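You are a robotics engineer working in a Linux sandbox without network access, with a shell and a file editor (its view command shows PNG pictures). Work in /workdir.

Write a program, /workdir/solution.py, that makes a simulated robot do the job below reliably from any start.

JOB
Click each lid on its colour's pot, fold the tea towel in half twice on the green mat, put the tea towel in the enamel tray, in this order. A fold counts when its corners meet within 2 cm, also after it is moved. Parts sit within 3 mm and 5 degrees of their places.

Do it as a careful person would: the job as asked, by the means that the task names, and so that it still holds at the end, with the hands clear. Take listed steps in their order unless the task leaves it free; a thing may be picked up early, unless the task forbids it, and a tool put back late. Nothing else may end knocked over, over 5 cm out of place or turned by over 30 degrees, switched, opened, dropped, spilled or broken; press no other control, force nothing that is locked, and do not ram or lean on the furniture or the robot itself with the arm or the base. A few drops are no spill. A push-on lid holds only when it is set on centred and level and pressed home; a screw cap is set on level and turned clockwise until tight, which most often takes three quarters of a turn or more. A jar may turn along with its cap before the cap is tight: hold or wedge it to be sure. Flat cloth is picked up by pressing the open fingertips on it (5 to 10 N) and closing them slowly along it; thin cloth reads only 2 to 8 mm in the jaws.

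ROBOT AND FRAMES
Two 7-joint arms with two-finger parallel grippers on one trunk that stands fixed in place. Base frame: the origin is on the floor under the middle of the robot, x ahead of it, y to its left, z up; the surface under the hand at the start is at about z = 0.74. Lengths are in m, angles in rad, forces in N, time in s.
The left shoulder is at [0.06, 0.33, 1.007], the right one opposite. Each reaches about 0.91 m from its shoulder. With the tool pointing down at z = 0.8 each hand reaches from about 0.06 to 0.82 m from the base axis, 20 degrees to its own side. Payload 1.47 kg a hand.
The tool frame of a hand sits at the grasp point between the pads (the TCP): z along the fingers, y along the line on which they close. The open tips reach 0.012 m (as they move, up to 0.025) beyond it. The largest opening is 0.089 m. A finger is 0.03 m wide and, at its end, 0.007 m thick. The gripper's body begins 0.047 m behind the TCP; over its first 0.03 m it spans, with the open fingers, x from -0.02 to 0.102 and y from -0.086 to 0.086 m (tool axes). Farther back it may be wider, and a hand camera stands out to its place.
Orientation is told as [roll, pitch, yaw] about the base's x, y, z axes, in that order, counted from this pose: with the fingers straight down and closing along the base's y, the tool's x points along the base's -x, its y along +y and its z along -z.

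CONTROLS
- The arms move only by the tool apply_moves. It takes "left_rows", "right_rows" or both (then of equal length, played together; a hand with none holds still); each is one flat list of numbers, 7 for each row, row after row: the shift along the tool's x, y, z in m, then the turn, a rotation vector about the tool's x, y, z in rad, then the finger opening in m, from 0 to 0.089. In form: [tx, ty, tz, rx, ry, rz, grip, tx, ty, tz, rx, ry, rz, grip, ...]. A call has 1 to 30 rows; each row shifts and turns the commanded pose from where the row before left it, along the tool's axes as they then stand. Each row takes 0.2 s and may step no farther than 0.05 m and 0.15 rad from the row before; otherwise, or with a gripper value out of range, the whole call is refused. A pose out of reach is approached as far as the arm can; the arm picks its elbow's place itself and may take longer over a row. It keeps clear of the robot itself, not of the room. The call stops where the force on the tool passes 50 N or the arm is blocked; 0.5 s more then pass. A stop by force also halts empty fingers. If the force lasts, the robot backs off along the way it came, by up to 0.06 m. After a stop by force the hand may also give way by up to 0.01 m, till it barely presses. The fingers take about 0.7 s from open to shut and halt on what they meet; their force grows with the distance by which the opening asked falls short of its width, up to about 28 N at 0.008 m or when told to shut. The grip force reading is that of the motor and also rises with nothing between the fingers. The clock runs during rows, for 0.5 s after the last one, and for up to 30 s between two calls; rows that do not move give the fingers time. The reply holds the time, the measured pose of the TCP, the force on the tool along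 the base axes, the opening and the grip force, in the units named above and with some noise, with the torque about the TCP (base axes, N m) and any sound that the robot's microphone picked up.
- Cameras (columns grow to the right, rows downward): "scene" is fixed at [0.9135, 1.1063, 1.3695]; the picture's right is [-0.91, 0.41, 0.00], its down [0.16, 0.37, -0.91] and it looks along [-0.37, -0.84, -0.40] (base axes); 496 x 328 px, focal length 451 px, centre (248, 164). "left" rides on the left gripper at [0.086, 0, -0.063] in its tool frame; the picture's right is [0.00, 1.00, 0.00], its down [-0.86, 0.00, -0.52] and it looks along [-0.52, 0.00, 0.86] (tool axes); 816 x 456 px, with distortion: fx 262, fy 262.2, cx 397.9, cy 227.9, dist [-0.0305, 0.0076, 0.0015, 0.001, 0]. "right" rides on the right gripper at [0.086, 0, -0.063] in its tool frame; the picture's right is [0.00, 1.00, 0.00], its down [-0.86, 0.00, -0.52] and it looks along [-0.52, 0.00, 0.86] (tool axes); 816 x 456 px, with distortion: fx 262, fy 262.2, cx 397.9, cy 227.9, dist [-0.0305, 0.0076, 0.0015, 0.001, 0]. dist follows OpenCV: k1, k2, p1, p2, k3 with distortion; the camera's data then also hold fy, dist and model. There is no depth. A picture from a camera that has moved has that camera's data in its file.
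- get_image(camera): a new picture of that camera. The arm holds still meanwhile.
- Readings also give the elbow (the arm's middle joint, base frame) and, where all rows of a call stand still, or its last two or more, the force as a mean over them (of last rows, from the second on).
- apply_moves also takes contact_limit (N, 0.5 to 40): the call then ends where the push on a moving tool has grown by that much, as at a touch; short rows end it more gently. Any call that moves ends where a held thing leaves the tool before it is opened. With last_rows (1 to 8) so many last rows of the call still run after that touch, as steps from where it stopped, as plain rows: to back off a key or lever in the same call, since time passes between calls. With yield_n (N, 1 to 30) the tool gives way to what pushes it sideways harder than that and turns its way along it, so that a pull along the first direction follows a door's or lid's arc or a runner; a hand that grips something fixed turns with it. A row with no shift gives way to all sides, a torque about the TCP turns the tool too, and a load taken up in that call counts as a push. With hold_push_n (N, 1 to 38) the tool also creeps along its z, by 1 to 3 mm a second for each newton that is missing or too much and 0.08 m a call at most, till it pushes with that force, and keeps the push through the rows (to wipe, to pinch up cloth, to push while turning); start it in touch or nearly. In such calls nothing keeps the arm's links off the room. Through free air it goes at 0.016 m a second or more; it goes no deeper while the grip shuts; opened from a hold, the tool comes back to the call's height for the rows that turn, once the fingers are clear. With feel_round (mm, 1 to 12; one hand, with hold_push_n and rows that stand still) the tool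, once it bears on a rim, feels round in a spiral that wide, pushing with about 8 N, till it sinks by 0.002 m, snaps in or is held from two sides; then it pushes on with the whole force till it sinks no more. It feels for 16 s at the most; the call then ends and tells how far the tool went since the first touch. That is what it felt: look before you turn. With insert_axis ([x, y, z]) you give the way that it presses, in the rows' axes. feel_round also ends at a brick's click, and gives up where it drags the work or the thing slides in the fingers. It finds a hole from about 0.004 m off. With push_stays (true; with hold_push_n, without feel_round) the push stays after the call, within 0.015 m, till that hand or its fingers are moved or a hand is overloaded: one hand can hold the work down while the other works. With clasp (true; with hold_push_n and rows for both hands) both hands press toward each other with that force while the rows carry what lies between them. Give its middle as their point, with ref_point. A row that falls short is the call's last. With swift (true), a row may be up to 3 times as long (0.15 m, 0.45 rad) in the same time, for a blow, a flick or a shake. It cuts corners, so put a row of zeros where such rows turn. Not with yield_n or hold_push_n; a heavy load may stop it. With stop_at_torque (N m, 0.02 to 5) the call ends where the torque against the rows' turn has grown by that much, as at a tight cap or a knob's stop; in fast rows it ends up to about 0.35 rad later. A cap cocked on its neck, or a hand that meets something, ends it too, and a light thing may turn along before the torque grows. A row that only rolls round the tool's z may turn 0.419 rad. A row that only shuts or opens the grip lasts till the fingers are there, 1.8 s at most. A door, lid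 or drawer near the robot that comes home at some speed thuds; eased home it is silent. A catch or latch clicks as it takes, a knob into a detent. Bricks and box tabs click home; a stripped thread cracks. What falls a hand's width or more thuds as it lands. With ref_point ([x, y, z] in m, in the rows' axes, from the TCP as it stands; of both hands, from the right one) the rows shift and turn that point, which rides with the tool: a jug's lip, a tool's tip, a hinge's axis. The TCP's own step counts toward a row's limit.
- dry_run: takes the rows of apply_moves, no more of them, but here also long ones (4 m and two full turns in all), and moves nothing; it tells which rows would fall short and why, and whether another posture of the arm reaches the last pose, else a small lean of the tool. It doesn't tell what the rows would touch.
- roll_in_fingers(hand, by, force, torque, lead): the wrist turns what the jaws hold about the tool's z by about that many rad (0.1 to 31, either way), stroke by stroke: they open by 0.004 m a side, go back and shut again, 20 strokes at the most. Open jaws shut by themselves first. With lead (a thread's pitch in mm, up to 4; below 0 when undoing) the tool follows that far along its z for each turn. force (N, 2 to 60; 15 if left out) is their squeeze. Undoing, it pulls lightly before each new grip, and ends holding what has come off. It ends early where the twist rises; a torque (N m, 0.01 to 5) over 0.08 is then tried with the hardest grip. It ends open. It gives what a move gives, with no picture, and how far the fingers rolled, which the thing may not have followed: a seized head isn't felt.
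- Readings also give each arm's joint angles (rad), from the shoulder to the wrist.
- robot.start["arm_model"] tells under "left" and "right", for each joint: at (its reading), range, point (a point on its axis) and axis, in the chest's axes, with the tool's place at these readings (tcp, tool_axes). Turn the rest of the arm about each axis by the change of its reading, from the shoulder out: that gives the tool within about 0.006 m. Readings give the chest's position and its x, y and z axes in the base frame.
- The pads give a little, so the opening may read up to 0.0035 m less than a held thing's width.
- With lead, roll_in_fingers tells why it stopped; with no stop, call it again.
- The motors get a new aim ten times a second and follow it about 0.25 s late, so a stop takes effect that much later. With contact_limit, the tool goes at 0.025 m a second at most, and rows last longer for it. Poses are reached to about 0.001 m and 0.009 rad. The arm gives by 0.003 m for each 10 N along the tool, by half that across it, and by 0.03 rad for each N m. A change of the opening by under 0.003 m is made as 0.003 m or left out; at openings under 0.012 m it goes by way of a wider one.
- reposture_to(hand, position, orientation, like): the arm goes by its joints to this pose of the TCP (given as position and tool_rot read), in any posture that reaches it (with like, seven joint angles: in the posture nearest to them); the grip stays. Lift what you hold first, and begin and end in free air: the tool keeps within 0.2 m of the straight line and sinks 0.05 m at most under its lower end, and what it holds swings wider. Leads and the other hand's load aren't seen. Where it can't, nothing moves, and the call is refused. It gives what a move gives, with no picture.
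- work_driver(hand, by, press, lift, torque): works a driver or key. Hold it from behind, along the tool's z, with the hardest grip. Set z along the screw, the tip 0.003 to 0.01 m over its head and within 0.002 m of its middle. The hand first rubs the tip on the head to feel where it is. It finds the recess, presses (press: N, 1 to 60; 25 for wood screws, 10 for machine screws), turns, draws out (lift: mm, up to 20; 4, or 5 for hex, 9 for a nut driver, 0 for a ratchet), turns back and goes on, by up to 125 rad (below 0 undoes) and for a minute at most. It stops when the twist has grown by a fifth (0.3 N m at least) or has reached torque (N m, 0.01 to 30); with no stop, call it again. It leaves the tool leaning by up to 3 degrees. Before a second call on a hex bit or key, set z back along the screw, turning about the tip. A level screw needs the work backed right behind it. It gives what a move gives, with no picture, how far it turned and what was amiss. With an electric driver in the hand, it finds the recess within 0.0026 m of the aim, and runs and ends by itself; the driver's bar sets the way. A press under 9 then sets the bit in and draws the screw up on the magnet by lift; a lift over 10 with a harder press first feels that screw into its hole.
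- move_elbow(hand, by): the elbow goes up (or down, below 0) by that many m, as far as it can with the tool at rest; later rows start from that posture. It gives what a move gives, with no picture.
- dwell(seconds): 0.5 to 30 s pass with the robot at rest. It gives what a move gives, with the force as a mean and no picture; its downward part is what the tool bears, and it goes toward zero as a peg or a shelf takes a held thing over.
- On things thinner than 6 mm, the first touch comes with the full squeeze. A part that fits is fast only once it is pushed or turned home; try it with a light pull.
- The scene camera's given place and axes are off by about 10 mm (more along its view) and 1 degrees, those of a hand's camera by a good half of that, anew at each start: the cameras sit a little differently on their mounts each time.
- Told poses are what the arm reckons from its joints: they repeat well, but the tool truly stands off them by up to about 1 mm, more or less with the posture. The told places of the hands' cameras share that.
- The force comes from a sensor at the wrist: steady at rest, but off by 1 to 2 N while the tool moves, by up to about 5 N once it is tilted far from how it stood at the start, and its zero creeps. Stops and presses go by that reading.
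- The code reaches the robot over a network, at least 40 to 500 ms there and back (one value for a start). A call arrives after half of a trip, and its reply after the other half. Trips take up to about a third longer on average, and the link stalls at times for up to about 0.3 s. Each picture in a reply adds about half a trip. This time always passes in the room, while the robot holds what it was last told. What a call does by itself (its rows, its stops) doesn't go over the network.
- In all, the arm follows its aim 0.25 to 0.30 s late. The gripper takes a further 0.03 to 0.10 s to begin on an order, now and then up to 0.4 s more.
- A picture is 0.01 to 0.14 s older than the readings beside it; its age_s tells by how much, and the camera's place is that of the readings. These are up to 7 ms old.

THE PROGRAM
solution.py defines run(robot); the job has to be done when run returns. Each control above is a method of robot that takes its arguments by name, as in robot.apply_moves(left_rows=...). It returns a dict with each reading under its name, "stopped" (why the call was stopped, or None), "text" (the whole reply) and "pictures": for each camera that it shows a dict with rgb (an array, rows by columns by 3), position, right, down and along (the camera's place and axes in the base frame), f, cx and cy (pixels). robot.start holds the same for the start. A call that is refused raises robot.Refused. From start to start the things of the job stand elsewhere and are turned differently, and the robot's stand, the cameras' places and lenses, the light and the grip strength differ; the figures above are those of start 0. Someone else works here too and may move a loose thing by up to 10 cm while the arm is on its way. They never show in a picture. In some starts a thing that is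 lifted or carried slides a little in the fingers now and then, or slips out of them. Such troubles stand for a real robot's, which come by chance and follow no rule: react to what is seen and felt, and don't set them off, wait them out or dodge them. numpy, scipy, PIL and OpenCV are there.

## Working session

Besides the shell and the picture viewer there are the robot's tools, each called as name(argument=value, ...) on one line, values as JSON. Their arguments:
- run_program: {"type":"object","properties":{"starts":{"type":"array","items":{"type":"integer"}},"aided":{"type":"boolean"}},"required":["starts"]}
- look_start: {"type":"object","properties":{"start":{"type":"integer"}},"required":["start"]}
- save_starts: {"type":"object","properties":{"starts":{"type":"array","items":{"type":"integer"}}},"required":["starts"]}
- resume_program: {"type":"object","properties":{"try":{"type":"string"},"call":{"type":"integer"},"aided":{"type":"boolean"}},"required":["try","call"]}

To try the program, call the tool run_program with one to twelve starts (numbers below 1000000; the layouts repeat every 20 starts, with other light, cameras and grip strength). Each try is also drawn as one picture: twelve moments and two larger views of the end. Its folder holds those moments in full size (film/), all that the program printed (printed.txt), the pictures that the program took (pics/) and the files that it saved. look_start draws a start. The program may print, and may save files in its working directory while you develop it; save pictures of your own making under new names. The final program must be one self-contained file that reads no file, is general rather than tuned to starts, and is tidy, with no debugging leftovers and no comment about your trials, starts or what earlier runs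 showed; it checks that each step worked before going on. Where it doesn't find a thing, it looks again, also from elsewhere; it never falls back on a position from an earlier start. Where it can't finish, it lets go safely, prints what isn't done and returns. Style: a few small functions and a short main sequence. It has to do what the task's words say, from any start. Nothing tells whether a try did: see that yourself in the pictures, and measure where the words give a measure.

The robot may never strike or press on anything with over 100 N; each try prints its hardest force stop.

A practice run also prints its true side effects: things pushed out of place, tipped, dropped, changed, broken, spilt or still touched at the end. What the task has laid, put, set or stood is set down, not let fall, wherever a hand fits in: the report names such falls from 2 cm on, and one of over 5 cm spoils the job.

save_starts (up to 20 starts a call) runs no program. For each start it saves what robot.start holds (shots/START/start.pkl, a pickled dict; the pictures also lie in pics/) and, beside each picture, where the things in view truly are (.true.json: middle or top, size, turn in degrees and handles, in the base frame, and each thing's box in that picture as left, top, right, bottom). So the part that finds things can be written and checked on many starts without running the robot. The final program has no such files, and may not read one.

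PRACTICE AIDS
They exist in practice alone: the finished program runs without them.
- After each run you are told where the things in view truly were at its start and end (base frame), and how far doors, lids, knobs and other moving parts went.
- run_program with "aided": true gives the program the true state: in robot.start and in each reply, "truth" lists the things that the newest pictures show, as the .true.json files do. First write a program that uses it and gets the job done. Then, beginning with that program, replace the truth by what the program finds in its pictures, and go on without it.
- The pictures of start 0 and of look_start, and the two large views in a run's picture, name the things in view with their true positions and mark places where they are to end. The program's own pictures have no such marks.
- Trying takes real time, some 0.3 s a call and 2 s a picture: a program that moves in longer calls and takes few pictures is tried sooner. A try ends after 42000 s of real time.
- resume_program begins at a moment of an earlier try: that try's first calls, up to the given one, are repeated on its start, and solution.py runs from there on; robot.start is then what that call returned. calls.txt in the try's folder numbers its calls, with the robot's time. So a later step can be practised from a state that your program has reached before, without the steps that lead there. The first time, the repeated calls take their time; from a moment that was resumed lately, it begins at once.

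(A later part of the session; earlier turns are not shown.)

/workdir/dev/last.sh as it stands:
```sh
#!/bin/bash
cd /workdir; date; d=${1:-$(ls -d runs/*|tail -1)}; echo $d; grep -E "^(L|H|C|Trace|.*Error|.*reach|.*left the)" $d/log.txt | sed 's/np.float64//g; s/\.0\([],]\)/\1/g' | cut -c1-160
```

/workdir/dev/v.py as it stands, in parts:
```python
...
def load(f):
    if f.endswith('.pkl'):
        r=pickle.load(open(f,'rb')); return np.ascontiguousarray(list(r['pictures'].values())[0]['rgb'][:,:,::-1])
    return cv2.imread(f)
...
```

```bash
cd /workdir; for r in 061 062 063 064 065; do dev/last.sh runs/${r}_start17; done
```

```text
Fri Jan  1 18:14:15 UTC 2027
runs/061_start17
C pinched [[-136, 199, 3], [-123, -177, 2], [-117, -186, 1], [-132, 196, 1]] max 385
C shut [[-138, 195, 2], [-123, -168, 2], [-114, -181, 1], [-129, 196, 2]] max 377
L hang along [0, 6, 19, 28] side [0, -4, -8, -4] z [37, 42, 54, 66] max 40 top 1.008 c0 [ 0.337 -0.215]
L lengths [0.223 0.218 0.206 0.194]
H 0.008 0.030 trail below [213, 212, 209, 196] ahead [4, 2, -1, -5] side [31, 30, 12, 16] max 24
L 0.008 0.030 trail along [0, 2, 5, 10] side [0, -1, -19, -15] z [1, 2, 5, 18] max 24 top 0.959 c0 [ 0.354 -0.148]
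H 0.008 0.030 back below [213, 212, 209, 195] ahead [35, 33, -1, -11] side [33, 30, 14, 18] max 51
L 0.008 0.030 touch along [0, 3, 30, 56] side [0, -0, -18, -17] z [1, 1, 1, 1] max 58 top 0.937 c0 [ 0.354 -0.148]
L 0.008 0.030 mid along [0, 2, 28, 58] side [0, -1, -13, -18] z [1, 2, 1, 1] max 60 top 0.848 c0 [ 0.354 -0.148]
H 0.008 0.030 mid below [103, 102, 103, 103] ahead [-44, -46, -72, -102] side [31, 30, 18, 13] max 60
L hang along [0, 10, 15, 24] side [0, -0, -18, -14] z [39, 42, 54, 65] max 38 top 1.003 c0 [ 0.338 -0.188]
H 0.015 0.030 trail below [205, 204, 201, 194] ahead [-3, -1, -4, -12] side [32, 33, 12, 16] max 22
L 0.015 0.030 trail along [0, -2, 0, 9] side [0, 1, -20, -16] z [1, 2, 5, 12] max 22 top 0.951 c0 [ 0.348 -0.156]
H 0.015 0.030 back below [206, 205, 206, 193] ahead [26, 27, 11, -4] side [32, 34, 14, 17] max 37
L 0.015 0.030 touch along [0, -1, 8, 33] side [0, 0, -20, -15] z [1, 2, 1, 4] max 37 top 0.929 c0 [ 0.35  -0.157]
L 0.015 0.030 mid along [0, -2, 9, 37] side [0, 1, -18, -13] z [1, 2, 1, 1] max 41 top 0.849 c0 [ 0.35  -0.156]
H 0.015 0.030 mid below [103, 102, 103, 103] ahead [-52, -50, -62, -89] side [31, 32, 13, 18] max 41
L hang along [0, 3, 5, 12] side [0, 5, -12, -7] z [35, 42, 53, 67] max 34 top 1.003 c0 [ 0.333 -0.214]
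H 0.008 0.042 trail below [212, 211, 206, 191] ahead [7, 8, 9, 2] side [28, 31, 13, 18] max 24
L 0.008 0.042 trail along [0, -1, -2, 5] side [0, 3, -15, -10] z [1, 2, 7, 22] max 24 top 0.958 c0 [ 0.357 -0.148]
H 0.008 0.042 back below [213, 213, 207, 191] ahead [47, 28, -2, -6] side [29, 26, 13, 17] max 58
L 0.008 0.042 touch along [0, 3, 41, 57] side [0, 2, -15, -12] z [1, 1, 1, 4] max 57 top 0.936 c0 [ 0.357 -0.149]
L 0.008 0.042 mid along [0, 3, 40, 61] side [0, 2, -13, -9] z [1, 3, 1, 1] max 61 top 0.848 c0 [ 0.357 -0.148]
H 0.008 0.042 mid below [103, 101, 103, 103] ahead [-31, -34, -71, -92] side [27, 29, 15, 18] max 61
L hang along [0, 1, 0, 7] side [0, 3, -13, -9] z [38, 43, 55, 70] max 33 top 1.004 c0 [ 0.325 -0.22 ]
H 0.008 0.020 trail below [212, 211, 205, 191] ahead [1, 2, 2, -6] side [26, 29, 11, 13] max 26
L 0.008 0.020 trail along [0, -1, -1, 7] side [0, 3, -15, -13] z [1, 2, 8, 22] max 26 top 0.958 c0 [ 0.356 -0.154]
H 0.008 0.020 back below [213, 211, 206, 190] ahead [21, 22, -2, -9] side [27, 30, 13, 17] max 40
L 0.008 0.020 touch along [0, -1, 14, 32] side [0, 3, -15, -11] z [1, 2, 1, 4] max 36 top 0.937 c0 [ 0.356 -0.154]
L 0.008 0.020 mid along [0, -0, 13, 39] side [0, 2, -12, -9] z [1, 2, 1, 1] max 40 top 0.848 c0 [ 0.356 -0.153]
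H 0.008 0.020 mid below [103, 102, 103, 103] ahead [-58, -58, -71, -97] side [27, 29, 15, 18] max 40
L hang along [0, -1, 15, 19] side [0, 8, -13, -7] z [35, 42, 51, 67] max 37 top 1.002 c0 [ 0.329 -0.22 ]
H final 0.008 0.020 trail below [213, 213, 207, 190] ahead [10, 9, -2, -9] side [28, 30, 10, 12] max 33
L final 0.008 0.020 trail along [0, 2, 12, 19] side [0, 1, -18, -16] z [1, 1, 7, 24] max 33 top 0.959 c0 [ 0.359 -0.144]
H final 0.008 0.020 back below [213, 213, 206, 190] ahead [31, 28, 4, -4] side [28, 29, 11, 16] max 43
L final 0.008 0.020 touch along [0, 3, 23, 39] side [0, 2, -15, -12] z [1, 2, 1, 4] max 40 top 0.936 c0 [ 0.359 -0.144]
L final 0.008 0.020 mid along [0, 3, 22, 44] side [0, 1, -12, -9] z [1, 3, 1, 1] max 45 top 0.848 c0 [ 0.359 -0.144]
H final 0.008 0.020 mid below [103, 101, 103, 103] ahead [-49, -51, -71, -93] side [28, 29, 17, 19] max 45
L land along [0, 3, 14, 46] side [0, 1, -18, -17] z [1, 3, 1, 1] max 49 top 0.786 c0 [ 0.36 -0.14]
H land below [43, 41, 43, 43] ahead [-115, -118, -129, -161] side [31, 32, 13, 14] max 49
L opened along [0, 3, 14, 47] side [0, 1, -18, -16] z [1, 3, 1, 1] max 49 top 0.784 c0 [ 0.36 -0.14]
L released along [0, 3, 14, 47] side [0, 1, -18, -16] z [1, 3, 1, 1] max 49 top 0.772 c0 [ 0.36 -0.14]
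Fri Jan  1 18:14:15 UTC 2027
runs/062_start17
C pinched [[-136, 199, 3], [-123, -177, 2], [-117, -186, 1], [-132, 196, 1]] max 385
C ridge [[-128, 208, 3], [-123, -174, 2], [-115, -184, 1], [-124, 204, 1]] max 392
C shut [[-70, 202, 3], [-65, -163, 2], [-57, -175, 1], [-64, 202, 1]] max 377
H mat hang below [229, 238, 207, 195] ahead [16, 3, -8, -12] side [63, 51, 60, 49] max 46
L mat hang along [0, 13, 24, 28] side [0, -12, -3, -14] z [25, 16, 47, 59] max 46 top 1.0 c0 [ 0.4   -0.175]
L mat flat along [0, 16, -12, -21] side [0, -20, -12, -15] z [1, 1, 4, 6] max 37 top 0.866 c0 [ 0.39  -0.098]
H mat flat below [119, 119, 116, 114] ahead [-139, -155, -127, -118] side [73, 53, 61, 58] max 37
L mat up along [0, 20, 6, 11] side [0, -19, -12, -22] z [1, 1, 8, 20] max 31 top 0.96 c0 [ 0.39  -0.098]
L mat back along [0, 22, 26, 30] side [0, -18, -12, -24] z [1, 1, 10, 22] max 43 top 0.963 c0 [ 0.39  -0.098]
H mat back below [216, 216, 207, 195] ahead [26, 4, 0, -4] side [73, 55, 61, 49] max 43
L mat mid along [0, 21, 6, 0] side [0, -18, -9, -8] z [1, 1, 1, 4] max 27 top 0.866 c0 [ 0.389 -0.097]
H mat mid below [119, 119, 119, 116] ahead [-122, -143, -128, -122] side [74, 56, 65, 66] max 27
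L mat down along [0, 21, 6, 0] side [0, -18, -9, -8] z [1, 1, 1, 4] max 27 top 0.791 c0 [ 0.389 -0.097]
H mat down below [43, 43, 43, 40] ahead [-148, -169, -154, -148] side [75, 57, 66, 67] max 27
L opened along [0, 21, 6, 0] side [0, -18, -9, -8] z [1, 1, 1, 4] max 27 top 0.787 c0 [ 0.389 -0.097]
L narrow along [0, 21, 6, 0] side [0, -19, -9, -8] z [1, 1, 1, 4] max 28 top 0.79 c0 [ 0.389 -0.099]
L shut along [0, 21, 6, 0] side [0, -19, -9, -8] z [1, 1, 1, 4] max 28 top 0.79 c0 [ 0.39  -0.103]
H tray hang below [232, 239, 210, 201] ahead [20, 12, 3, -0] side [57, 46, 44, 42] max 40
L tray hang along [0, 8, 17, 20] side [0, -11, -13, -15] z [35, 28, 57, 66] max 40 top 1.014 c0 [0.436 0.11 ]
L tray flat along [0, 9, -18, -23] side [0, -9, -14, -12] z [14, 14, 17, 18] max 32 top 0.884 c0 [0.422 0.183]
H tray flat below [123, 123, 120, 119] ahead [-138, -147, -120, -115] side [71, 62, 57, 59] max 32
L tray up along [0, 11, 10, 11] side [0, -8, -16, -17] z [14, 14, 23, 32] max 27 top 0.978 c0 [0.427 0.186]
L tray back along [0, 15, 31, 33] side [0, -9, -19, -22] z [14, 14, 24, 33] max 43 top 0.981 c0 [0.427 0.186]
H tray back below [220, 220, 210, 201] ahead [28, 13, -3, -5] side [66, 57, 47, 44] max 43
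L tray mid along [0, 21, 17, 14] side [0, -10, -17, -18] z [14, 14, 16, 18] max 24 top 0.882 c0 [0.427 0.185]
H tray mid below [121, 121, 119, 117] ahead [-117, -138, -134, -131] side [66, 56, 49, 48] max 24
L tray down along [0, 22, 18, 14] side [0, -9, -16, -17] z [14, 14, 16, 18] max 24 top 0.807 c0 [0.428 0.185]
H tray down below [41, 41, 39, 37] ahead [-146, -168, -164, -160] side [66, 57, 50, 49] max 24
L released along [0, 22, 17, 13] side [0, -9, -16, -17] z [14, 14, 16, 18] max 23 top 0.78 c0 [0.428 0.185]
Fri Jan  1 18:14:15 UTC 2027
runs/063_start17
L shut back [-200, -199, 184, 168] side [50, 45, 34, 44] below [24, 26, 26, 26] max 384 gap 0.0048 4.4
L 0 flat hang back [-30, -9, 7, 12] side [63, 52, 51, 39] below [220, 227, 210, 195] max 54 gap 0.0032 28.0
L 0 flat flat back [137, 152, 145, 133] side [77, 54, 52, 50] below [111, 111, 108, 106] max 27 gap 0.0032 27.8
L 0 flat up back [5, 20, 14, 18] side [76, 52, 50, 38] below [207, 207, 204, 195] max 41 gap 0.0032 28.1
L 0 flat MID back [131, 145, 138, 130] side [77, 53, 50, 48] below [111, 111, 108, 106] max 29 gap 0.0032 28.4
L 1 direct hang back [-18, -9, 5, 7] side [75, 49, 51, 31] below [219, 229, 210, 192] max 57 gap 0.0032 27.7
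L 1 direct trail back [31, 50, 40, 25] side [79, 50, 52, 33] below [196, 196, 194, 187] max 47 gap 0.0032 28.0
L 1 direct touch back [15, 35, 25, 9] side [78, 47, 50, 32] below [180, 180, 177, 175] max 46 gap 0.0032 28.1
L 1 direct MID back [120, 139, 128, 115] side [78, 48, 51, 29] below [108, 108, 105, 103] max 49 gap 0.0032 27.6
L 2 flat hang back [-9, -2, 15, 9] side [79, 52, 53, 21] below [218, 228, 209, 178] max 72 gap 0.0032 27.6
L 2 flat flat back [139, 158, 143, 113] side [80, 48, 50, 23] below [109, 109, 106, 105] max 62 gap 0.0032 27.6
L 2 flat up back [4, 24, 9, 13] side [79, 48, 50, 25] below [206, 206, 204, 178] max 61 gap 0.0032 28.0
L 2 flat MID back [105, 124, 109, 105] side [80, 48, 50, 24] below [108, 108, 105, 103] max 56 gap 0.0032 28.0
L 3 direct hang back [-4, 3, 16, 11] side [80, 52, 53, 20] below [218, 229, 209, 177] max 74 gap 0.0032 27.3
L 3 direct trail back [30, 53, 42, 14] side [82, 49, 50, 20] below [195, 195, 194, 176] max 66 gap 0.0032 28.3
L 3 direct touch back [14, 37, 26, 2] side [83, 51, 52, 19] below [177, 177, 175, 167] max 65 gap 0.0032 27.6
L 3 direct MID back [104, 127, 115, 92] side [82, 50, 52, 19] below [108, 108, 105, 104] max 64 gap 0.0032 28.2
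L down back [138, 160, 148, 126] side [82, 51, 52, 19] below [43, 43, 40, 39] max 64 gap 0.0032 27.8
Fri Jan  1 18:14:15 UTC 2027
runs/064_start17
L strip back [-236, -232, 206, 200] side [16, 12, 24, 29] below [81, 83, 83, 83] max 442 gap 0.076 0.0
L pinched back [-208, -205, 176, 169] side [25, 21, 24, 30] below [26, 28, 28, 28] max 383 gap 0.0187 1.1
L shut back [-203, -200, 172, 165] side [10, 6, 26, 31] below [27, 29, 29, 29] max 376 gap 0.0127 20.9
L 0 direct hang back [-24, -14, 15, 20] side [18, 12, 9, 22] below [229, 232, 208, 194] max 56 gap 0.012 18.5
L 0 direct trail back [27, 34, 48, 38] side [29, 19, 13, 26] below [206, 206, 198, 189] max 27 gap 0.012 18.7
L 0 direct touch back [19, 25, 44, 55] side [30, 16, 10, 18] below [189, 189, 189, 187] max 37 gap 0.012 18.3
L 0 direct MID back [127, 127, 145, 139] side [30, 14, 13, 21] below [118, 118, 118, 118] max 24 gap 0.012 18.3
L 1 flat hang back [44, 44, 45, 43] side [26, 20, 12, 23] below [224, 226, 203, 191] max 35 gap 0.012 18.1
L 1 flat flat back [137, 152, 140, 131] side [29, 21, 12, 23] below [113, 113, 110, 111] max 21 gap 0.012 18.7
L 1 flat up back [-1, 17, 6, 13] side [27, 21, 11, 22] below [210, 210, 207, 194] max 21 gap 0.012 18.6
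L 1 flat MID back [128, 145, 132, 140] side [28, 22, 11, 13] below [112, 113, 110, 111] max 19 gap 0.012 17.9
L down back [156, 173, 161, 167] side [28, 22, 11, 13] below [42, 43, 40, 41] max 18 gap 0.012 18.5
L released back [155, 172, 160, 166] side [29, 23, 12, 14] below [85, 86, 83, 83] max 18 gap 0.0281 0.0
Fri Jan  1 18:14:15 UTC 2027
runs/065_start17
L start along [-8, 9, -3, 3] side [9, 3, -8, -6] z [2, 1, 4, 4] max 18 at [386, -165] gap 0.076 0.1
L pinched along [-7, 10, -5, 2] side [11, 3, -6, -8] z [1, 1, 4, 6] max 21 at [394, -152] gap 0.0216 3.3
L shut along [-7, 8, -5, 4] side [12, 4, -6, -9] z [1, 1, 4, 3] max 23 at [395, -154] gap 0.0127 25.0
L lift along [0, -3, 1, 2] side [6, 3, -5, -4] z [50, 38, 59, 62] max 25 at [397, -89] gap 0.0115 22.9
L hang along [2, -1, -1, -1] side [6, 0, -5, -1] z [169, 157, 182, 188] max 31 at [439, 333] gap 0.0115 22.7
L trail along [-24, -27, 26, 27] side [8, -1, -5, -3] z [14, 14, 14, 18] max 54 at [436, 224] gap 0.0115 22.5
L down along [-46, -49, 43, 50] side [10, 3, -6, -7] z [14, 14, 14, 14] max 99 at [438, 222] gap 0.0115 23.0
L widened along [-53, -56, 51, 58] side [9, 1, -5, -4] z [14, 14, 14, 14] max 114 at [436, 213] gap 0.0725 0.3
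L OFF along [-55, -57, 52, 59] side [9, 1, -5, -5] z [14, 14, 14, 14] max 116 at [436, 212] gap 0.0725 0.2
```

```bash
cd /workdir; for r in 033 044 045 047 048 049 050 051 052 053 054 055 056 057 058; do dev/last.sh runs/${r}_start17 | tail -n +2 | cut -c1-140; done
```

```text
runs/033_start17
C grabbed [[-78, -165, 1], [-78, -138, 5], [-69, -172, 2], [-75, -166, 2]] max 35
C over [[-80, -155, 1], [-79, -126, 5], [-70, -160, 3], [-77, -156, 2]] max 35
C in [[-76, -175, 14], [-81, -136, 18], [-71, -172, 17], [-75, -170, 16]] max 39
C stroked [[-77, -196, 14], [-82, -157, 18], [-72, -193, 17], [-76, -192, 16]] max 39
C released [[-76, -197, 14], [-81, -158, 18], [-71, -194, 17], [-75, -193, 16]] max 39
runs/044_start17
C pinched [[-136, 199, 3], [-127, -177, 1], [-121, -183, 1], [-131, 197, 1]] max 382
C shut [[-138, 194, 2], [-123, -168, 2], [-115, -180, 1], [-129, 196, 2]] max 376
C lifted [[-137, 175, 2], [-123, -145, 2], [-114, -157, 1], [-128, 177, 2]] max 334
L hang along [0, 17, 22, 25] side [0, 2, -1, 5] z [36, 41, 56, 71] max 43 top 1.008 c0 [ 0.34  -0.211]
L touch along [0, 2, 3, -1] side [0, 1, -0, 4] z [1, 3, 2, 7] max 8 top 0.944 c0 [ 0.353 -0.185]
L land along [0, 4, 1, -9] side [0, 1, -4, -2] z [1, 3, 4, 5] max 12 top 0.785 c0 [ 0.352 -0.184]
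L land2 along [0, 3, -4, -13] side [0, -1, -8, -7] z [1, 2, 4, 5] max 17 top 0.783 c0 [ 0.352 -0.181]
L opened along [0, 3, -3, -13] side [0, -1, -9, -7] z [1, 2, 4, 5] max 17 top 0.779 c0 [ 0.352 -0.181]
L released along [0, 3, -4, -13] side [0, -1, -8, -7] z [1, 2, 4, 5] max 17 top 0.77 c0 [ 0.352 -0.181]
runs/045_start17
L start along [0, 3, -4, -13] side [0, -1, -8, -7] z [1, 2, 4, 5] max 17 top 0.77 c0 [ 0.352 -0.181]
L grabbed along [0, 3, -3, -13] side [0, -1, -9, -7] z [1, 2, 4, 5] max 17 top 0.781 c0 [ 0.352 -0.185]
L way0 along [0, 3, -5, -21] side [0, -1, -10, -16] z [1, 2, 4, 6] max 28 top 0.802 c0 [ 0.36  -0.179]
L way1 along [0, 1, -10, -26] side [0, -2, -8, -8] z [1, 2, 4, 6] max 27 top 0.837 c0 [ 0.42  -0.057]
L way2 along [0, -10, -22, -38] side [0, 2, -4, -3] z [1, 3, 4, 6] max 38 top 0.837 c0 [0.43  0.002]
L way3 along [0, -14, -29, -47] side [0, 0, -5, -3] z [24, 17, 17, 18] max 47 top 0.832 c0 [0.427 0.124]
L way4 along [0, -17, -32, -49] side [0, 0, -3, -1] z [14, 16, 17, 18] max 49 top 0.805 c0 [0.432 0.149]
C stroked [[-70, -214, 14], [-69, -164, 18], [-66, -181, 17], [-70, -196, 16]] max 50
L dropped along [0, -17, -33, -50] side [0, 0, -4, -1] z [14, 16, 17, 18] max 50 top 0.784 c0 [0.432 0.148]
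runs/047_start17
L start along [0, 3, -4, -13] side [0, -1, -8, -7] z [1, 2, 4, 5] max 17 top 0.77 c0 [ 0.352 -0.181]
L pinched along [0, 1, -4, -13] side [0, -0, -9, -14] z [1, 2, 5, 6] max 19 top 0.773 c0 [ 0.374 -0.193]
L shut along [0, -14, -11, -22] side [0, 1, -14, -21] z [1, 9, 8, 11] max 32 top 0.776 c0 [ 0.37  -0.187]
L hang along [0, -8, -4, -28] side [0, 1, 17, 25] z [156, 161, 182, 186] max 48 top 0.994 c0 [ 0.467 -0.107]
L over along [0, -7, -2, -26] side [0, 1, 17, 29] z [112, 117, 137, 143] max 49 top 0.95 c0 [0.498 0.338]
L land along [0, 0, 22, 5] side [0, 3, 0, -2] z [14, 16, 14, 19] max 22 top 0.796 c0 [0.448 0.206]
L widened along [0, 0, 23, 7] side [0, 4, -1, 1] z [14, 15, 14, 17] max 23 top 0.783 c0 [0.427 0.199]
L released along [0, 1, 28, 11] side [0, 5, -7, -4] z [14, 16, 14, 16] max 29 top 0.783 c0 [0.424 0.199]
runs/048_start17
L start along [0, 3, -4, -13] side [0, -1, -8, -7] z [1, 2, 4, 5] max 17 top 0.77 c0 [ 0.352 -0.181]
L pinched along [0, 3, -4, -12] side [0, -1, -9, -9] z [1, 2, 4, 6] max 17 top 0.774 c0 [ 0.362 -0.173]
L shut along [0, 3, -5, -10] side [0, -1, -12, -14] z [1, 2, 5, 7] max 19 top 0.774 c0 [ 0.362 -0.172]
L hang along [0, -51, -42, -45] side [0, 59, 56, 61] z [42, 164, 181, 203] max 177 top 0.993 c0 [ 0.469 -0.091]
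L over along [0, -64, -57, -61] side [0, 44, 43, 49] z [14, 119, 138, 159] max 164 top 0.95 c0 [0.482 0.311]
L land along [0, -8, 1, 26] side [0, 20, 29, 27] z [14, 16, 14, 14] max 37 top 0.808 c0 [0.461 0.289]
L widened along [0, -11, -8, 37] side [0, 20, 30, 14] z [15, 17, 14, 14] max 48 top 0.808 c0 [0.461 0.29 ]
L released along [0, -11, -8, 39] side [0, 20, 31, 13] z [14, 15, 14, 14] max 50 top 0.802 c0 [0.461 0.29 ]
runs/049_start17
L start along [0, 3, -4, -13] side [0, -1, -8, -7] z [1, 2, 4, 5] max 17 top 0.77 c0 [ 0.352 -0.181]
L down along [0, 3, -4, -13] side [0, -1, -8, -7] z [1, 2, 4, 5] max 17 top 0.77 c0 [ 0.352 -0.181]
L shut along [0, 2, -15, -33] side [0, -1, -7, -3] z [1, 2, 4, 5] max 35 top 0.776 c0 [ 0.353 -0.178]
L hang along [0, 43, 28, 46] side [0, -113, -114, -25] z [48, 1, 3, 98] max 131 top 1.018 c0 [ 0.376 -0.062]
L over along [0, -87, -78, -18] side [0, 168, 30, 0] z [34, 15, 18, 87] max 195 top 1.009 c0 [0.445 0.406]
L land along [0, -95, -84, -81] side [0, 226, 84, 16] z [14, 16, 14, 29] max 245 top 0.802 c0 [0.386 0.369]
L released along [0, -95, -84, -78] side [0, 226, 84, 11] z [14, 16, 15, 23] max 245 top 0.801 c0 [0.386 0.369]
L before along [0, -95, -84, -78] side [0, 226, 84, 11] z [14, 16, 15, 23] max 245 top 0.801 c0 [0.386 0.369]
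L pushed along [0, -128, -98, -79] side [0, 219, 67, 0] z [14, 15, 14, 24] max 253 top 0.8 c0 [0.395 0.351]
L pushed along [0, -168, -113, -76] side [0, 197, 36, -16] z [14, 15, 14, 25] max 258 top 0.801 c0 [0.417 0.341]
L pushed along [0, -175, -113, -74] side [0, 192, 30, -19] z [14, 15, 14, 26] max 259 top 0.801 c0 [0.422 0.339]
L off along [0, -180, -117, -76] side [0, 183, 21, -29] z [14, 14, 14, 21] max 256 top 0.813 c0 [0.431 0.344]
runs/050_start17
L before along [0, 1, 28, 11] side [0, 5, -7, -4] z [14, 16, 14, 16] max 29 top 0.783 c0 [0.424 0.199]
L pushed along [0, 1, 28, 12] side [0, 5, -6, -4] z [14, 16, 14, 16] max 29 top 0.782 c0 [0.425 0.216]
L pushed along [0, 1, 27, 11] side [0, 5, -6, -4] z [14, 16, 14, 17] max 28 top 0.783 c0 [0.424 0.23 ]
L pushed along [0, 2, 28, 11] side [0, 5, -6, -4] z [14, 16, 14, 17] max 28 top 0.782 c0 [0.424 0.241]
L off along [0, 2, 28, 12] side [0, 5, -6, -4] z [14, 16, 14, 16] max 28 top 0.782 c0 [0.424 0.241]
runs/051_start17
L start along [0, 3, -4, -13] side [0, -1, -8, -7] z [1, 2, 4, 5] max 17 top 0.77 c0 [ 0.352 -0.181]
L pinched along [0, 3, -3, -15] side [0, -0, -9, -7] z [1, 2, 5, 8] max 20 top 0.772 c0 [ 0.37 -0.19]
L shut along [0, 1, -6, -17] side [0, -2, -13, -12] z [1, 2, 5, 7] max 21 top 0.775 c0 [ 0.37 -0.19]
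L hang along [0, 2, -91, -99] side [0, -2, -61, -60] z [1, 2, 191, 191] max 222 top 0.992 c0 [ 0.361 -0.144]
L low along [0, -2, 80, 77] side [0, 1, -69, -63] z [14, 15, 54, 58] max 114 top 0.858 c0 [0.41  0.255]
L land along [0, -2, 80, 76] side [0, 1, -46, -45] z [14, 15, 14, 15] max 94 top 0.797 c0 [0.41  0.255]
L widened along [0, -2, 86, 77] side [0, 1, -20, -11] z [14, 15, 14, 14] max 90 top 0.785 c0 [0.41  0.255]
L released along [0, -2, 88, 81] side [0, 1, -17, -8] z [14, 15, 14, 14] max 91 top 0.787 c0 [0.41  0.255]
L pinched along [0, 0, 72, 65] side [0, 4, 19, 18] z [14, 15, 14, 15] max 74 top 0.79 c0 [0.446 0.25 ]
L shut along [0, 0, 71, 64] side [0, 4, 18, 16] z [14, 15, 14, 14] max 73 top 0.792 c0 [0.442 0.25 ]
L hang along [0, 1, -8, 6] side [0, 0, -73, -43] z [14, 16, 17, 195] max 186 top 1.013 c0 [0.418 0.311]
L low along [0, 1, 59, 156] side [0, 1, -52, -79] z [14, 15, 14, 23] max 175 top 0.85 c0 [0.414 0.311]
L land along [0, 1, 64, 138] side [0, 1, -49, -83] z [14, 16, 14, 14] max 161 top 0.8 c0 [0.414 0.311]
L widened along [0, 1, 63, 140] side [0, 1, -57, -91] z [14, 16, 14, 14] max 166 top 0.799 c0 [0.414 0.311]
L released along [0, 1, 63, 144] side [0, 1, -58, -109] z [14, 16, 14, 14] max 180 top 0.807 c0 [0.414 0.311]
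runs/052_start17
L half along [0, 0, 9, 9] side [0, 3, -5, -1] z [15, 25, 14, 36] max 22 top 0.786 c0 [0.427 0.2  ]
L tucked along [0, -4, 1, 3] side [0, 1, -4, -5] z [23, 31, 15, 37] max 22 top 0.795 c0 [0.428 0.209]
L lifted along [0, 5, 3, -10] side [0, 3, -10, -27] z [14, 14, 54, 84] max 77 top 0.824 c0 [0.418 0.204]
L later along [0, 5, 2, -10] side [0, 3, -10, -27] z [14, 14, 54, 84] max 77 top 0.824 c0 [0.418 0.204]
runs/053_start17
L start along [0, 3, -4, -13] side [0, -1, -8, -7] z [1, 2, 4, 5] max 17 top 0.77 c0 [ 0.352 -0.181]
L down along [0, 3, -4, -13] side [0, -1, -8, -7] z [1, 2, 4, 5] max 17 top 0.77 c0 [ 0.352 -0.181]
L shut along [0, 3, -9, -29] side [0, -1, -8, -5] z [1, 2, 4, 5] max 32 top 0.773 c0 [ 0.352 -0.181]
H hang below [228, 230, 216, 198] ahead [-21, -23, -21, -22] side [77, 76, 64, 57]
H over below [230, 234, 216, 198] ahead [30, 23, -3, -7] side [70, 68, 63, 56]
H trail below [214, 214, 209, 195] ahead [-27, -38, -25, -17] side [83, 79, 69, 63]
H touch below [193, 193, 190, 188] ahead [-12, -23, -11, 1] side [86, 81, 72, 60]
L touch along [0, 11, -2, -13] side [0, -5, -14, -26] z [14, 14, 17, 19] max 32 top 0.945 c0 [0.426 0.17 ]
L mid along [0, 11, -3, -12] side [0, -6, -13, -16] z [14, 14, 17, 19] max 25 top 0.856 c0 [0.425 0.164]
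L land along [0, 10, -5, -19] side [0, -8, -14, -13] z [14, 14, 17, 19] max 29 top 0.792 c0 [0.43  0.159]
H land below [40, 40, 37, 35] ahead [-183, -193, -178, -164] side [81, 73, 67, 68]
L opened along [0, 10, -5, -19] side [0, -8, -14, -13] z [14, 14, 17, 19] max 29 top 0.788 c0 [0.43  0.159]
L released along [0, 10, -5, -19] side [0, -8, -14, -13] z [14, 14, 17, 19] max 29 top 0.784 c0 [0.43  0.159]
runs/054_start17
L shut along [0, 3, -9, -22] side [0, -1, -8, -7] z [1, 2, 4, 6] max 25 top 0.771 c0 [ 0.352 -0.181]
  #5 t=238.7 real 26 l [0.4588, -0.1325, 0.9108] [-0, 0, 2.74] F[0.2, -0.3, -0.1] gap 0.0032 0.2  stopped in row 6 (left hand): the held thi
H over below [274, 273, 271, 269] ahead [-311, -313, -306, -293] side [148, 148, 134, 132] max 25
runs/055_start17
L shut along [0, 3, -8, -21] side [0, -1, -8, -6] z [1, 2, 4, 6] max 24 top 0.77 c0 [ 0.352 -0.181]
H over below [275, 274, 272, 270] ahead [-310, -314, -308, -294] side [134, 134, 124, 120] max 24
runs/056_start17
Traceback (most recent call last):
ValueError: operands could not be broadcast together with shapes (3,) (2,) 
runs/057_start17
L narrow along [0, 2, -8, -22] side [0, -1, -9, -7] z [1, 2, 4, 6] max 25 top 0.769 c0 [ 0.352 -0.18 ]
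L shut along [0, 2, -9, -28] side [0, -1, -9, -7] z [1, 2, 4, 5] max 30 top 0.772 c0 [ 0.353 -0.177]
L squeezed along [0, 2, -10, -28] side [0, -2, -10, -7] z [1, 2, 4, 5] max 30 top 0.81 c0 [ 0.353 -0.177]
H over below [236, 251, 220, 199] ahead [21, -12, -1, -4] side [56, 46, 53, 51] max 52
H trail below [225, 235, 215, 195] ahead [62, 2, 31, 29] side [60, 50, 55, 53] max 61
H touch below [178, 188, 188, 188] ahead [53, -30, -11, -37] side [56, 36, 56, 59] max 90
L mid along [0, 91, 72, 115] side [0, -26, -5, 1] z [14, 14, 14, 14] max 115 top 0.856 c0 [0.427 0.247]
H mid below [103, 103, 103, 103] ahead [-23, -114, -95, -138] side [63, 37, 58, 64] max 115
L land along [0, 105, 84, 102] side [0, -19, 1, 4] z [14, 14, 14, 21] max 106 top 0.794 c0 [0.433 0.278]
H land below [41, 41, 41, 34] ahead [-56, -161, -140, -158] side [56, 37, 57, 60] max 106
H over below [232, 249, 217, 198] ahead [13, -1, 1, -10] side [68, 49, 56, 52] max 51
H trail below [234, 234, 219, 198] ahead [20, -31, -0, -6] side [57, 50, 48, 49] max 51
H touch below [188, 188, 186, 188] ahead [64, -32, 2, -28] side [44, 38, 51, 55] max 96
L mid along [0, 107, 78, 119] side [0, -3, 17, 21] z [19, 14, 15, 14] max 120 top 0.856 c0 [0.45  0.248]
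H mid below [98, 103, 102, 103] ahead [-11, -118, -89, -130] side [40, 37, 57, 61] max 120
H over below [232, 244, 219, 199] ahead [29, 1, -1, -7] side [54, 40, 49, 49] max 49
H trail below [223, 223, 214, 195] ahead [52, -21, 12, 2] side [63, 52, 57, 61] max 73
H touch below [190, 190, 188, 190] ahead [54, -21, 5, -19] side [74, 45, 50, 58] max 80
L mid along [0, 76, 77, 120] side [0, -22, -9, -11] z [14, 14, 16, 14] max 120 top 0.855 c0 [0.42  0.248]
H mid below [102, 102, 100, 102] ahead [-22, -98, -99, -142] side [70, 48, 61, 59] max 120
H over below [230, 249, 217, 199] ahead [40, 15, 13, 2] side [56, 44, 50, 49] max 51
H trail below [232, 240, 218, 200] ahead [41, -18, 6, -3] side [44, 48, 46, 47] max 59
H touch below [190, 190, 188, 190] ahead [47, -17, 2, -21] side [49, 44, 48, 51] max 68
L mid along [0, 72, 58, 83] side [0, -10, 2, -5] z [14, 14, 14, 14] max 83 top 0.855 c0 [0.436 0.245]
H mid below [103, 103, 103, 103] ahead [-36, -108, -94, -119] side [53, 43, 55, 48] max 83
H over below [230, 250, 218, 197] ahead [39, 14, 12, 2] side [60, 44, 48, 47] max 54
H trail below [232, 235, 220, 197] ahead [35, -24, 2, -2] side [47, 49, 46, 44] max 59
H touch below [187, 187, 185, 187] ahead [40, -29, -3, -26] side [58, 41, 50, 54] max 71
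L mid along [0, 69, 48, 73] side [0, -18, -5, -6] z [14, 14, 14, 14] max 73 top 0.854 c0 [0.431 0.223]
H mid below [101, 101, 101, 101] ahead [-48, -117, -96, -121] side [59, 41, 54, 53] max 73
H over below [229, 250, 218, 196] ahead [30, 6, 5, -5] side [64, 46, 48, 48] max 54
H trail below [231, 242, 218, 196] ahead [26, -14, 4, -5] side [61, 51, 48, 48] max 48
H touch below [186, 186, 186, 186] ahead [37, 8, -1, -23] side [63, 45, 47, 52] max 61
L mid along [0, 34, 57, 80] side [0, -18, -4, -6] z [14, 14, 14, 14] max 80 top 0.853 c0 [0.429 0.227]
H mid below [100, 100, 100, 100] ahead [-45, -79, -102, -125] side [61, 43, 57, 55] max 80
H over below [229, 249, 217, 195] ahead [30, 2, 4, -5] side [62, 46, 48, 49] max 54
H trail below [230, 235, 217, 197] ahead [43, -18, 7, -0] side [49, 51, 44, 51] max 61
H touch below [186, 186, 186, 186] ahead [40, 14, 3, -21] side [66, 44, 49, 56] max 61
L mid along [0, 45, 48, 75] side [0, -22, -10, -6] z [14, 14, 14, 14] max 75 top 0.852 c0 [0.424 0.224]
H mid below [99, 99, 99, 99] ahead [-40, -85, -88, -115] side [66, 44, 56, 60] max 75
L land along [0, 36, 37, 71] side [0, -25, -12, -5] z [14, 14, 14, 14] max 71 top 0.794 c0 [0.422 0.237]
H land below [41, 41, 41, 41] ahead [-87, -123, -124, -158] side [67, 42, 55, 62] max 71
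L opened along [0, 36, 37, 71] side [0, -24, -12, -5] z [14, 14, 14, 14] max 71 top 0.788 c0 [0.422 0.237]
L released along [0, 36, 37, 71] side [0, -24, -12, -5] z [14, 14, 14, 14] max 71 top 0.788 c0 [0.422 0.237]
runs/058_start17
L start along [0, 3, -4, -13] side [0, -1, -8, -7] z [1, 2, 4, 5] max 17 top 0.77 c0 [ 0.352 -0.181]
L swept along [0, 3, -3, -13] side [0, -1, -10, -7] z [1, 2, 4, 5] max 17 top 0.77 c0 [ 0.355 -0.184]
L shut along [0, 3, -3, -13] side [0, -1, -9, -7] z [1, 2, 4, 5] max 17 top 0.77 c0 [ 0.354 -0.184]
L turned along [0, 0, 257, 247] side [0, 3, -6, -9] z [1, 2, 1, 2] max 257 top 0.794 c0 [ 0.354 -0.184]
L way0 along [0, 2, 201, 191] side [0, 2, -198, -194] z [1, 2, 1, 2] max 282 top 0.82 c0 [ 0.392 -0.192]
L way1 along [0, 2, 178, 169] side [0, 2, -215, -216] z [1, 2, 1, 4] max 279 top 0.819 c0 [ 0.413 -0.124]
L way2 along [0, 2, 172, 163] side [0, 1, -216, -218] z [1, 2, 14, 16] max 276 top 0.806 c0 [ 0.432 -0.021]
L way3 along [0, 2, 172, 164] side [0, 1, -208, -210] z [1, 2, 14, 16] max 270 top 0.784 c0 [0.43  0.017]
L stroked along [0, 2, 174, 166] side [0, 1, -202, -204] z [1, 2, 14, 16] max 266 top 0.784 c0 [0.429 0.023]
L off along [0, 2, 174, 166] side [0, 1, -203, -206] z [1, 2, 14, 16] max 267 top 0.783 c0 [0.429 0.023]
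```

View /workdir/start0/pics/000_scene.png

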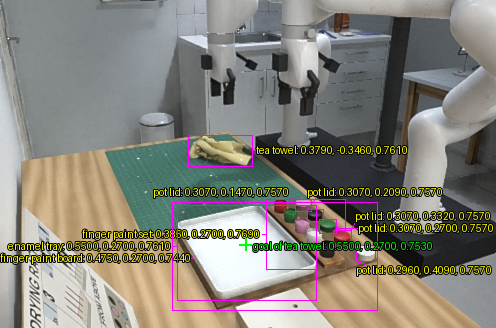

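```bash
cd /workdir; ls runs/065_start17 runs/065_start17/film | head -50; cat dev/kin.py; python3 - <<'E'
import pickle
s=pickle.load(open('shots/17/start.pkl','rb'))
print(s.keys())
import json,glob
print(glob.glob('shots/17/*'), glob.glob('shots/17/pics/*'))
for f in glob.glob('shots/17/pics/*scene*.true.json'):
    for t in json.load(open(f)) if isinstance(json.load(open(f)),list) else json.load(open(f))['things']: print(t)
E
```

```text
runs/065_start17:
calls.txt
film
film.png
log.txt
pics
printed.txt
shot001_left.pkl
shot002_left.pkl
shot003_left.pkl
shot004_left.pkl
shot005_left.pkl
shot006_left.pkl
shot007_left.pkl
shot008_left.pkl
shot009_left.pkl
solution.py

runs/065_start17/film:
00_172s.png
01_182s.png
02_182s.png
03_192s.png
04_203s.png
05_215s.png
06_215s.png
07_228s.png
08_244s.png
09_258s.png
10_258s.png
11_261s.png
import numpy as np, pickle
from scipy.spatial.transform import Rotation as Rot
DOWN = np.diag([-1.0, 1.0, -1.0])
M = pickle.load(open('/workdir/shots/0/start.pkl','rb'))['arm_model']
CH = np.array([0,0,1.007])
def rod(a,t):
    K=np.array([[0,-a[2],a[1]],[a[2],0,-a[0]],[-a[1],a[0],0]])
    return np.eye(3)+np.sin(t)*K+(1-np.cos(t))*K@K
def fk(h,q):
    m=M[h]; R=np.eye(3); t=np.zeros(3); P=[];A=[]
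    for p,a,q0,qi in zip(m['point'],m['axis'],m['at'],q):
        p=np.array(p);a=np.array(a)/np.linalg.norm(a)
        P.append(R@p+t+CH);A.append(R@a)
        r=rod(a,qi-q0); t=t+R@(p-r@p); R=R@r
    return R@np.array(m['tcp'])+t+CH, R@np.array(m['tool_axes']).T, np.array(P), np.array(A)
def ik(h,p,R,q=None,it=150):
    m=M[h]; lo,hi=np.array(m['range']).T
    s=1 if h=='right' else -1
    if q is None:
        az=np.arctan2(p[1]+0.33*s,p[0]-0.06)
        q=np.array([s*az,0.3,0,1.6,0,1.3,0.])
    q=np.array(q,float)
    for i in range(it):
        t,T,P,A=fk(h,q)
        e=np.r_[p-t,0.3*Rot.from_matrix(R@T.T).as_rotvec()]
        J=np.vstack([np.cross(A,t-P).T,0.3*A.T])
        Ji=J.T@np.linalg.inv(J@J.T+1e-4*np.eye(6))
        dq=Ji@e
        if i<it-20:
            n=np.zeros(7); n[2]=-0.1*q[2]; dq+=(np.eye(7)-Ji@J)@n
        dq*=min(1,0.3/np.abs(dq).max())
        q=np.clip(q+dq,lo,hi)
    return q,np.linalg.norm(e)
def rot(yaw=0,pitch=0,roll=0):
    return Rot.from_euler('xyz',[roll,pitch,yaw]).as_matrix()@DOWN
if __name__=='__main__':
    np.set_printoptions(precision=3,suppress=True)
    for h in ('left','right'):
        t,T,P,A=fk(h,np.zeros(7)); print(h,t,T,P,A,sep='\n')
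    for r in (0.2,0.25,0.3,0.5,0.65,0.7,0.72,0.75,0.78,0.8,0.85):
      for tilt in (0,0.2,0.4,0.6):
        q,e=ik('right',np.array([0.06+r,-0.33,0.76]),rot(np.pi,tilt))
        print(r,tilt,q,round(e,4))
dict_keys(['stopped', 'text', 'time_s', 'left_position', 'left_tool_rot', 'left_wrist_force', 'left_ft_torque', 'left_finger_gap', 'left_gripper_force', 'left_joint angles', 'left_elbow', 'right_position', 'right_tool_rot', 'right_wrist_force', 'right_ft_torque', 'right_finger_gap', 'right_gripper_force', 'right_joint angles', 'right_elbow', 'chest position', 'chest axes', 'pictures', 'arm_model'])
['shots/17/start.pkl', 'shots/17/pics'] ['shots/17/pics/000_scene.png', 'shots/17/pics/000_left.json', 'shots/17/pics/000_left.png', 'shots/17/pics/000_scene.json', 'shots/17/pics/000_scene.true.json', 'shots/17/pics/000_right.true.json', 'shots/17/pics/000_right.png', 'shots/17/pics/000_left.true.json', 'shots/17/pics/000_right.json']
{'name': 'pot lid', 'centre': [0.257, 0.208, 0.757], 'size': [0.042, 0.042, 0.016], 'yaw': -90.0, 'tilt': 0, 'foot_top_z': [0.749, 0.765], 'box': [319, 117, 330, 124]}
{'name': 'pot lid', 'centre': [0.261, 0.44, 0.754], 'size': [0.042, 0.042, 0.016], 'yaw': -105.0, 'tilt': 19, 'foot_top_z': [0.738, 0.77], 'box': [347, 104, 357, 109]}
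{'name': 'pot lid', 'centre': [0.247, 0.117, 0.757], 'size': [0.042, 0.042, 0.016], 'yaw': 129.0, 'tilt': 0, 'foot_top_z': [0.749, 0.765], 'box': [305, 123, 316, 131]}
{'name': 'pot lid', 'centre': [0.257, 0.27, 0.757], 'size': [0.042, 0.042, 0.016], 'yaw': -90.0, 'tilt': 0, 'foot_top_z': [0.749, 0.765], 'box': [327, 113, 337, 120]}
{'name': 'pot lid', 'centre': [0.257, 0.332, 0.757], 'size': [0.042, 0.042, 0.016], 'yaw': -90.0, 'tilt': 0, 'foot_top_z': [0.749, 0.765], 'box': [334, 109, 344, 116]}
{'name': 'tea towel', 'centre': [0.331, -0.399, 0.759], 'corners': [[0.214, -0.442, 0.751], [0.437, -0.495, 0.753], [0.415, -0.341, 0.741], [0.202, -0.319, 0.741]], 'top_z': 0.804, 'own_corners': [[0.323, -0.362, 0.741], [0.451, -0.472, 0.743], [0.372, -0.424, 0.793], [0.21, -0.346, 0.741]], 'lies_open': 0.25, 'box': [196, 162, 269, 228]}
{'name': 'green mat', 'top': [0.45, -0.22, 0.74], 'size': [0.64, 0.5], 'yaw': 90.0}
{'name': 'enamel tray', 'top': [0.5, 0.27, 0.753], 'size': [0.29, 0.224], 'yaw': -90.0}
{'name': 'drying rack', 'centre': [0.53, 0.615, 0.754], 'size': [0.3, 0.14, 0.028], 'yaw': -90.0, 'tilt': 0, 'foot_top_z': [0.74, 0.768], 'box': [396, 97, 452, 128]}
{'name': 'enamel tray', 'centre': [0.5, 0.27, 0.761], 'size': [0.3, 0.235, 0.025], 'yaw': -90.0, 'tilt': 0, 'foot_top_z': [0.749, 0.774], 'box': [342, 112, 431, 160]}
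```

```bash
cd /workdir; ls runs/017_start17 | head -40; cat dev/v.py; cat dev/p0.py; python3 dev/v.py 2 1 runs/017_start17/shot002_right.pkl runs/017_start17/shot004_right.pkl runs/017_start17/shot006_right.pkl runs/017_start17/shot008_right.pkl runs/065_start17/film/00_172s.png shots/17/pics/000_scene.png
```

```text
calls.txt
film.png
log.txt
printed.txt
shot001_left.pkl
shot002_right.pkl
shot003_left.pkl
shot004_right.pkl
shot005_left.pkl
shot006_right.pkl
shot007_left.pkl
shot008_right.pkl
shot009_right.pkl
shot010_right.pkl
shot011_right.pkl
shot012_right.pkl
shot013_right.pkl
shot014_right.pkl
shot015_left.pkl
solution.py
import sys, pickle, cv2, numpy as np
def load(f):
    if f.endswith('.pkl'):
        r=pickle.load(open(f,'rb')); return np.ascontiguousarray(list(r['pictures'].values())[0]['rgb'][:,:,::-1])
    return cv2.imread(f)
def sheet(ims,cols=2,sc=1.0,labels=None,out='/workdir/dev/v.png'):
    h=max(i.shape[0] for i in ims); w=max(i.shape[1] for i in ims); o=[]
    for k,i in enumerate(ims):
        c=np.zeros((h,w,3),np.uint8); c[:i.shape[0],:i.shape[1]]=i
        c=cv2.resize(c,None,fx=sc,fy=sc,interpolation=cv2.INTER_AREA if sc<1 else cv2.INTER_CUBIC)
        if labels: cv2.putText(c,labels[k],(4,14),0,0.45,(0,0,255),1,cv2.LINE_AA)
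        o.append(c)
    while len(o)%cols: o.append(np.zeros_like(o[0]))
    cv2.imwrite(out,np.vstack([np.hstack(o[i:i+cols]) for i in range(0,len(o),cols)]))
if __name__=='__main__':
    fs=sys.argv[3:]
    sheet([load(f) for f in fs],int(sys.argv[1]),float(sys.argv[2]),[f.replace('runs/','').replace('.pkl','').replace('.png','') for f in fs])
exec(open('/workdir/dev/l0.py').read())
import re
from v import sheet
def rig_of(rundir):
    L = open('/workdir/runs/%s/log.txt' % rundir).read(); x = np.array(re.findall(r'\nmat \[([^\]]*)\]', L)[-1].split(), float)
    m = re.findall(r"\ncast .*?\[(.*?)\].*?\[(.*?)\]", L)
    cast = dict(zip(HANDS, [np.array(c.split(','), float) for c in m[-1]])) if m else {'left': np.array([0.04, -0.02]), 'right': np.array([0.0, 0.0])}
    return {'left': x[:6], 'right': x[6:12]}, cast, x[12:14]
def shot(d, n, base=None):
    f = glob.glob('/workdir/runs/%s/shot%03d_*.pkl' % (d, n))[0]; h = f.split('_')[-1][:-4]
    r = pickle.load(open(f, 'rb')); mount, cast, mat = rig_of(base or d)
    T = [x for x in r.get('truth') or [] if x['name'] == 'tea towel']
    return View(r['pictures'][h], mount[h], cast[h]), (np.array(T[0]['own_corners']) if T else None)
def plan(view, centre, half, z, cell=0.0005, marks=()):
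    cells = grid(np.array(centre) - half, np.array(centre) + half, cell)
    im = view.read(view.rgb, cells, z)[::-1, ::-1, ::-1].clip(0, 255).astype(np.uint8).copy()
    for p, col in marks:
        i = (np.array(centre) + half - p[:2]) / cell
        cv2.circle(im, (int(round(i[1])), int(round(i[0]))), 2, col, -1)
    return im
COL = [(0, 0, 255), (255, 0, 0), (255, 255, 0), (255, 0, 255)]   # c0 red, c1 blue, c2 cyan, c3 magenta
```

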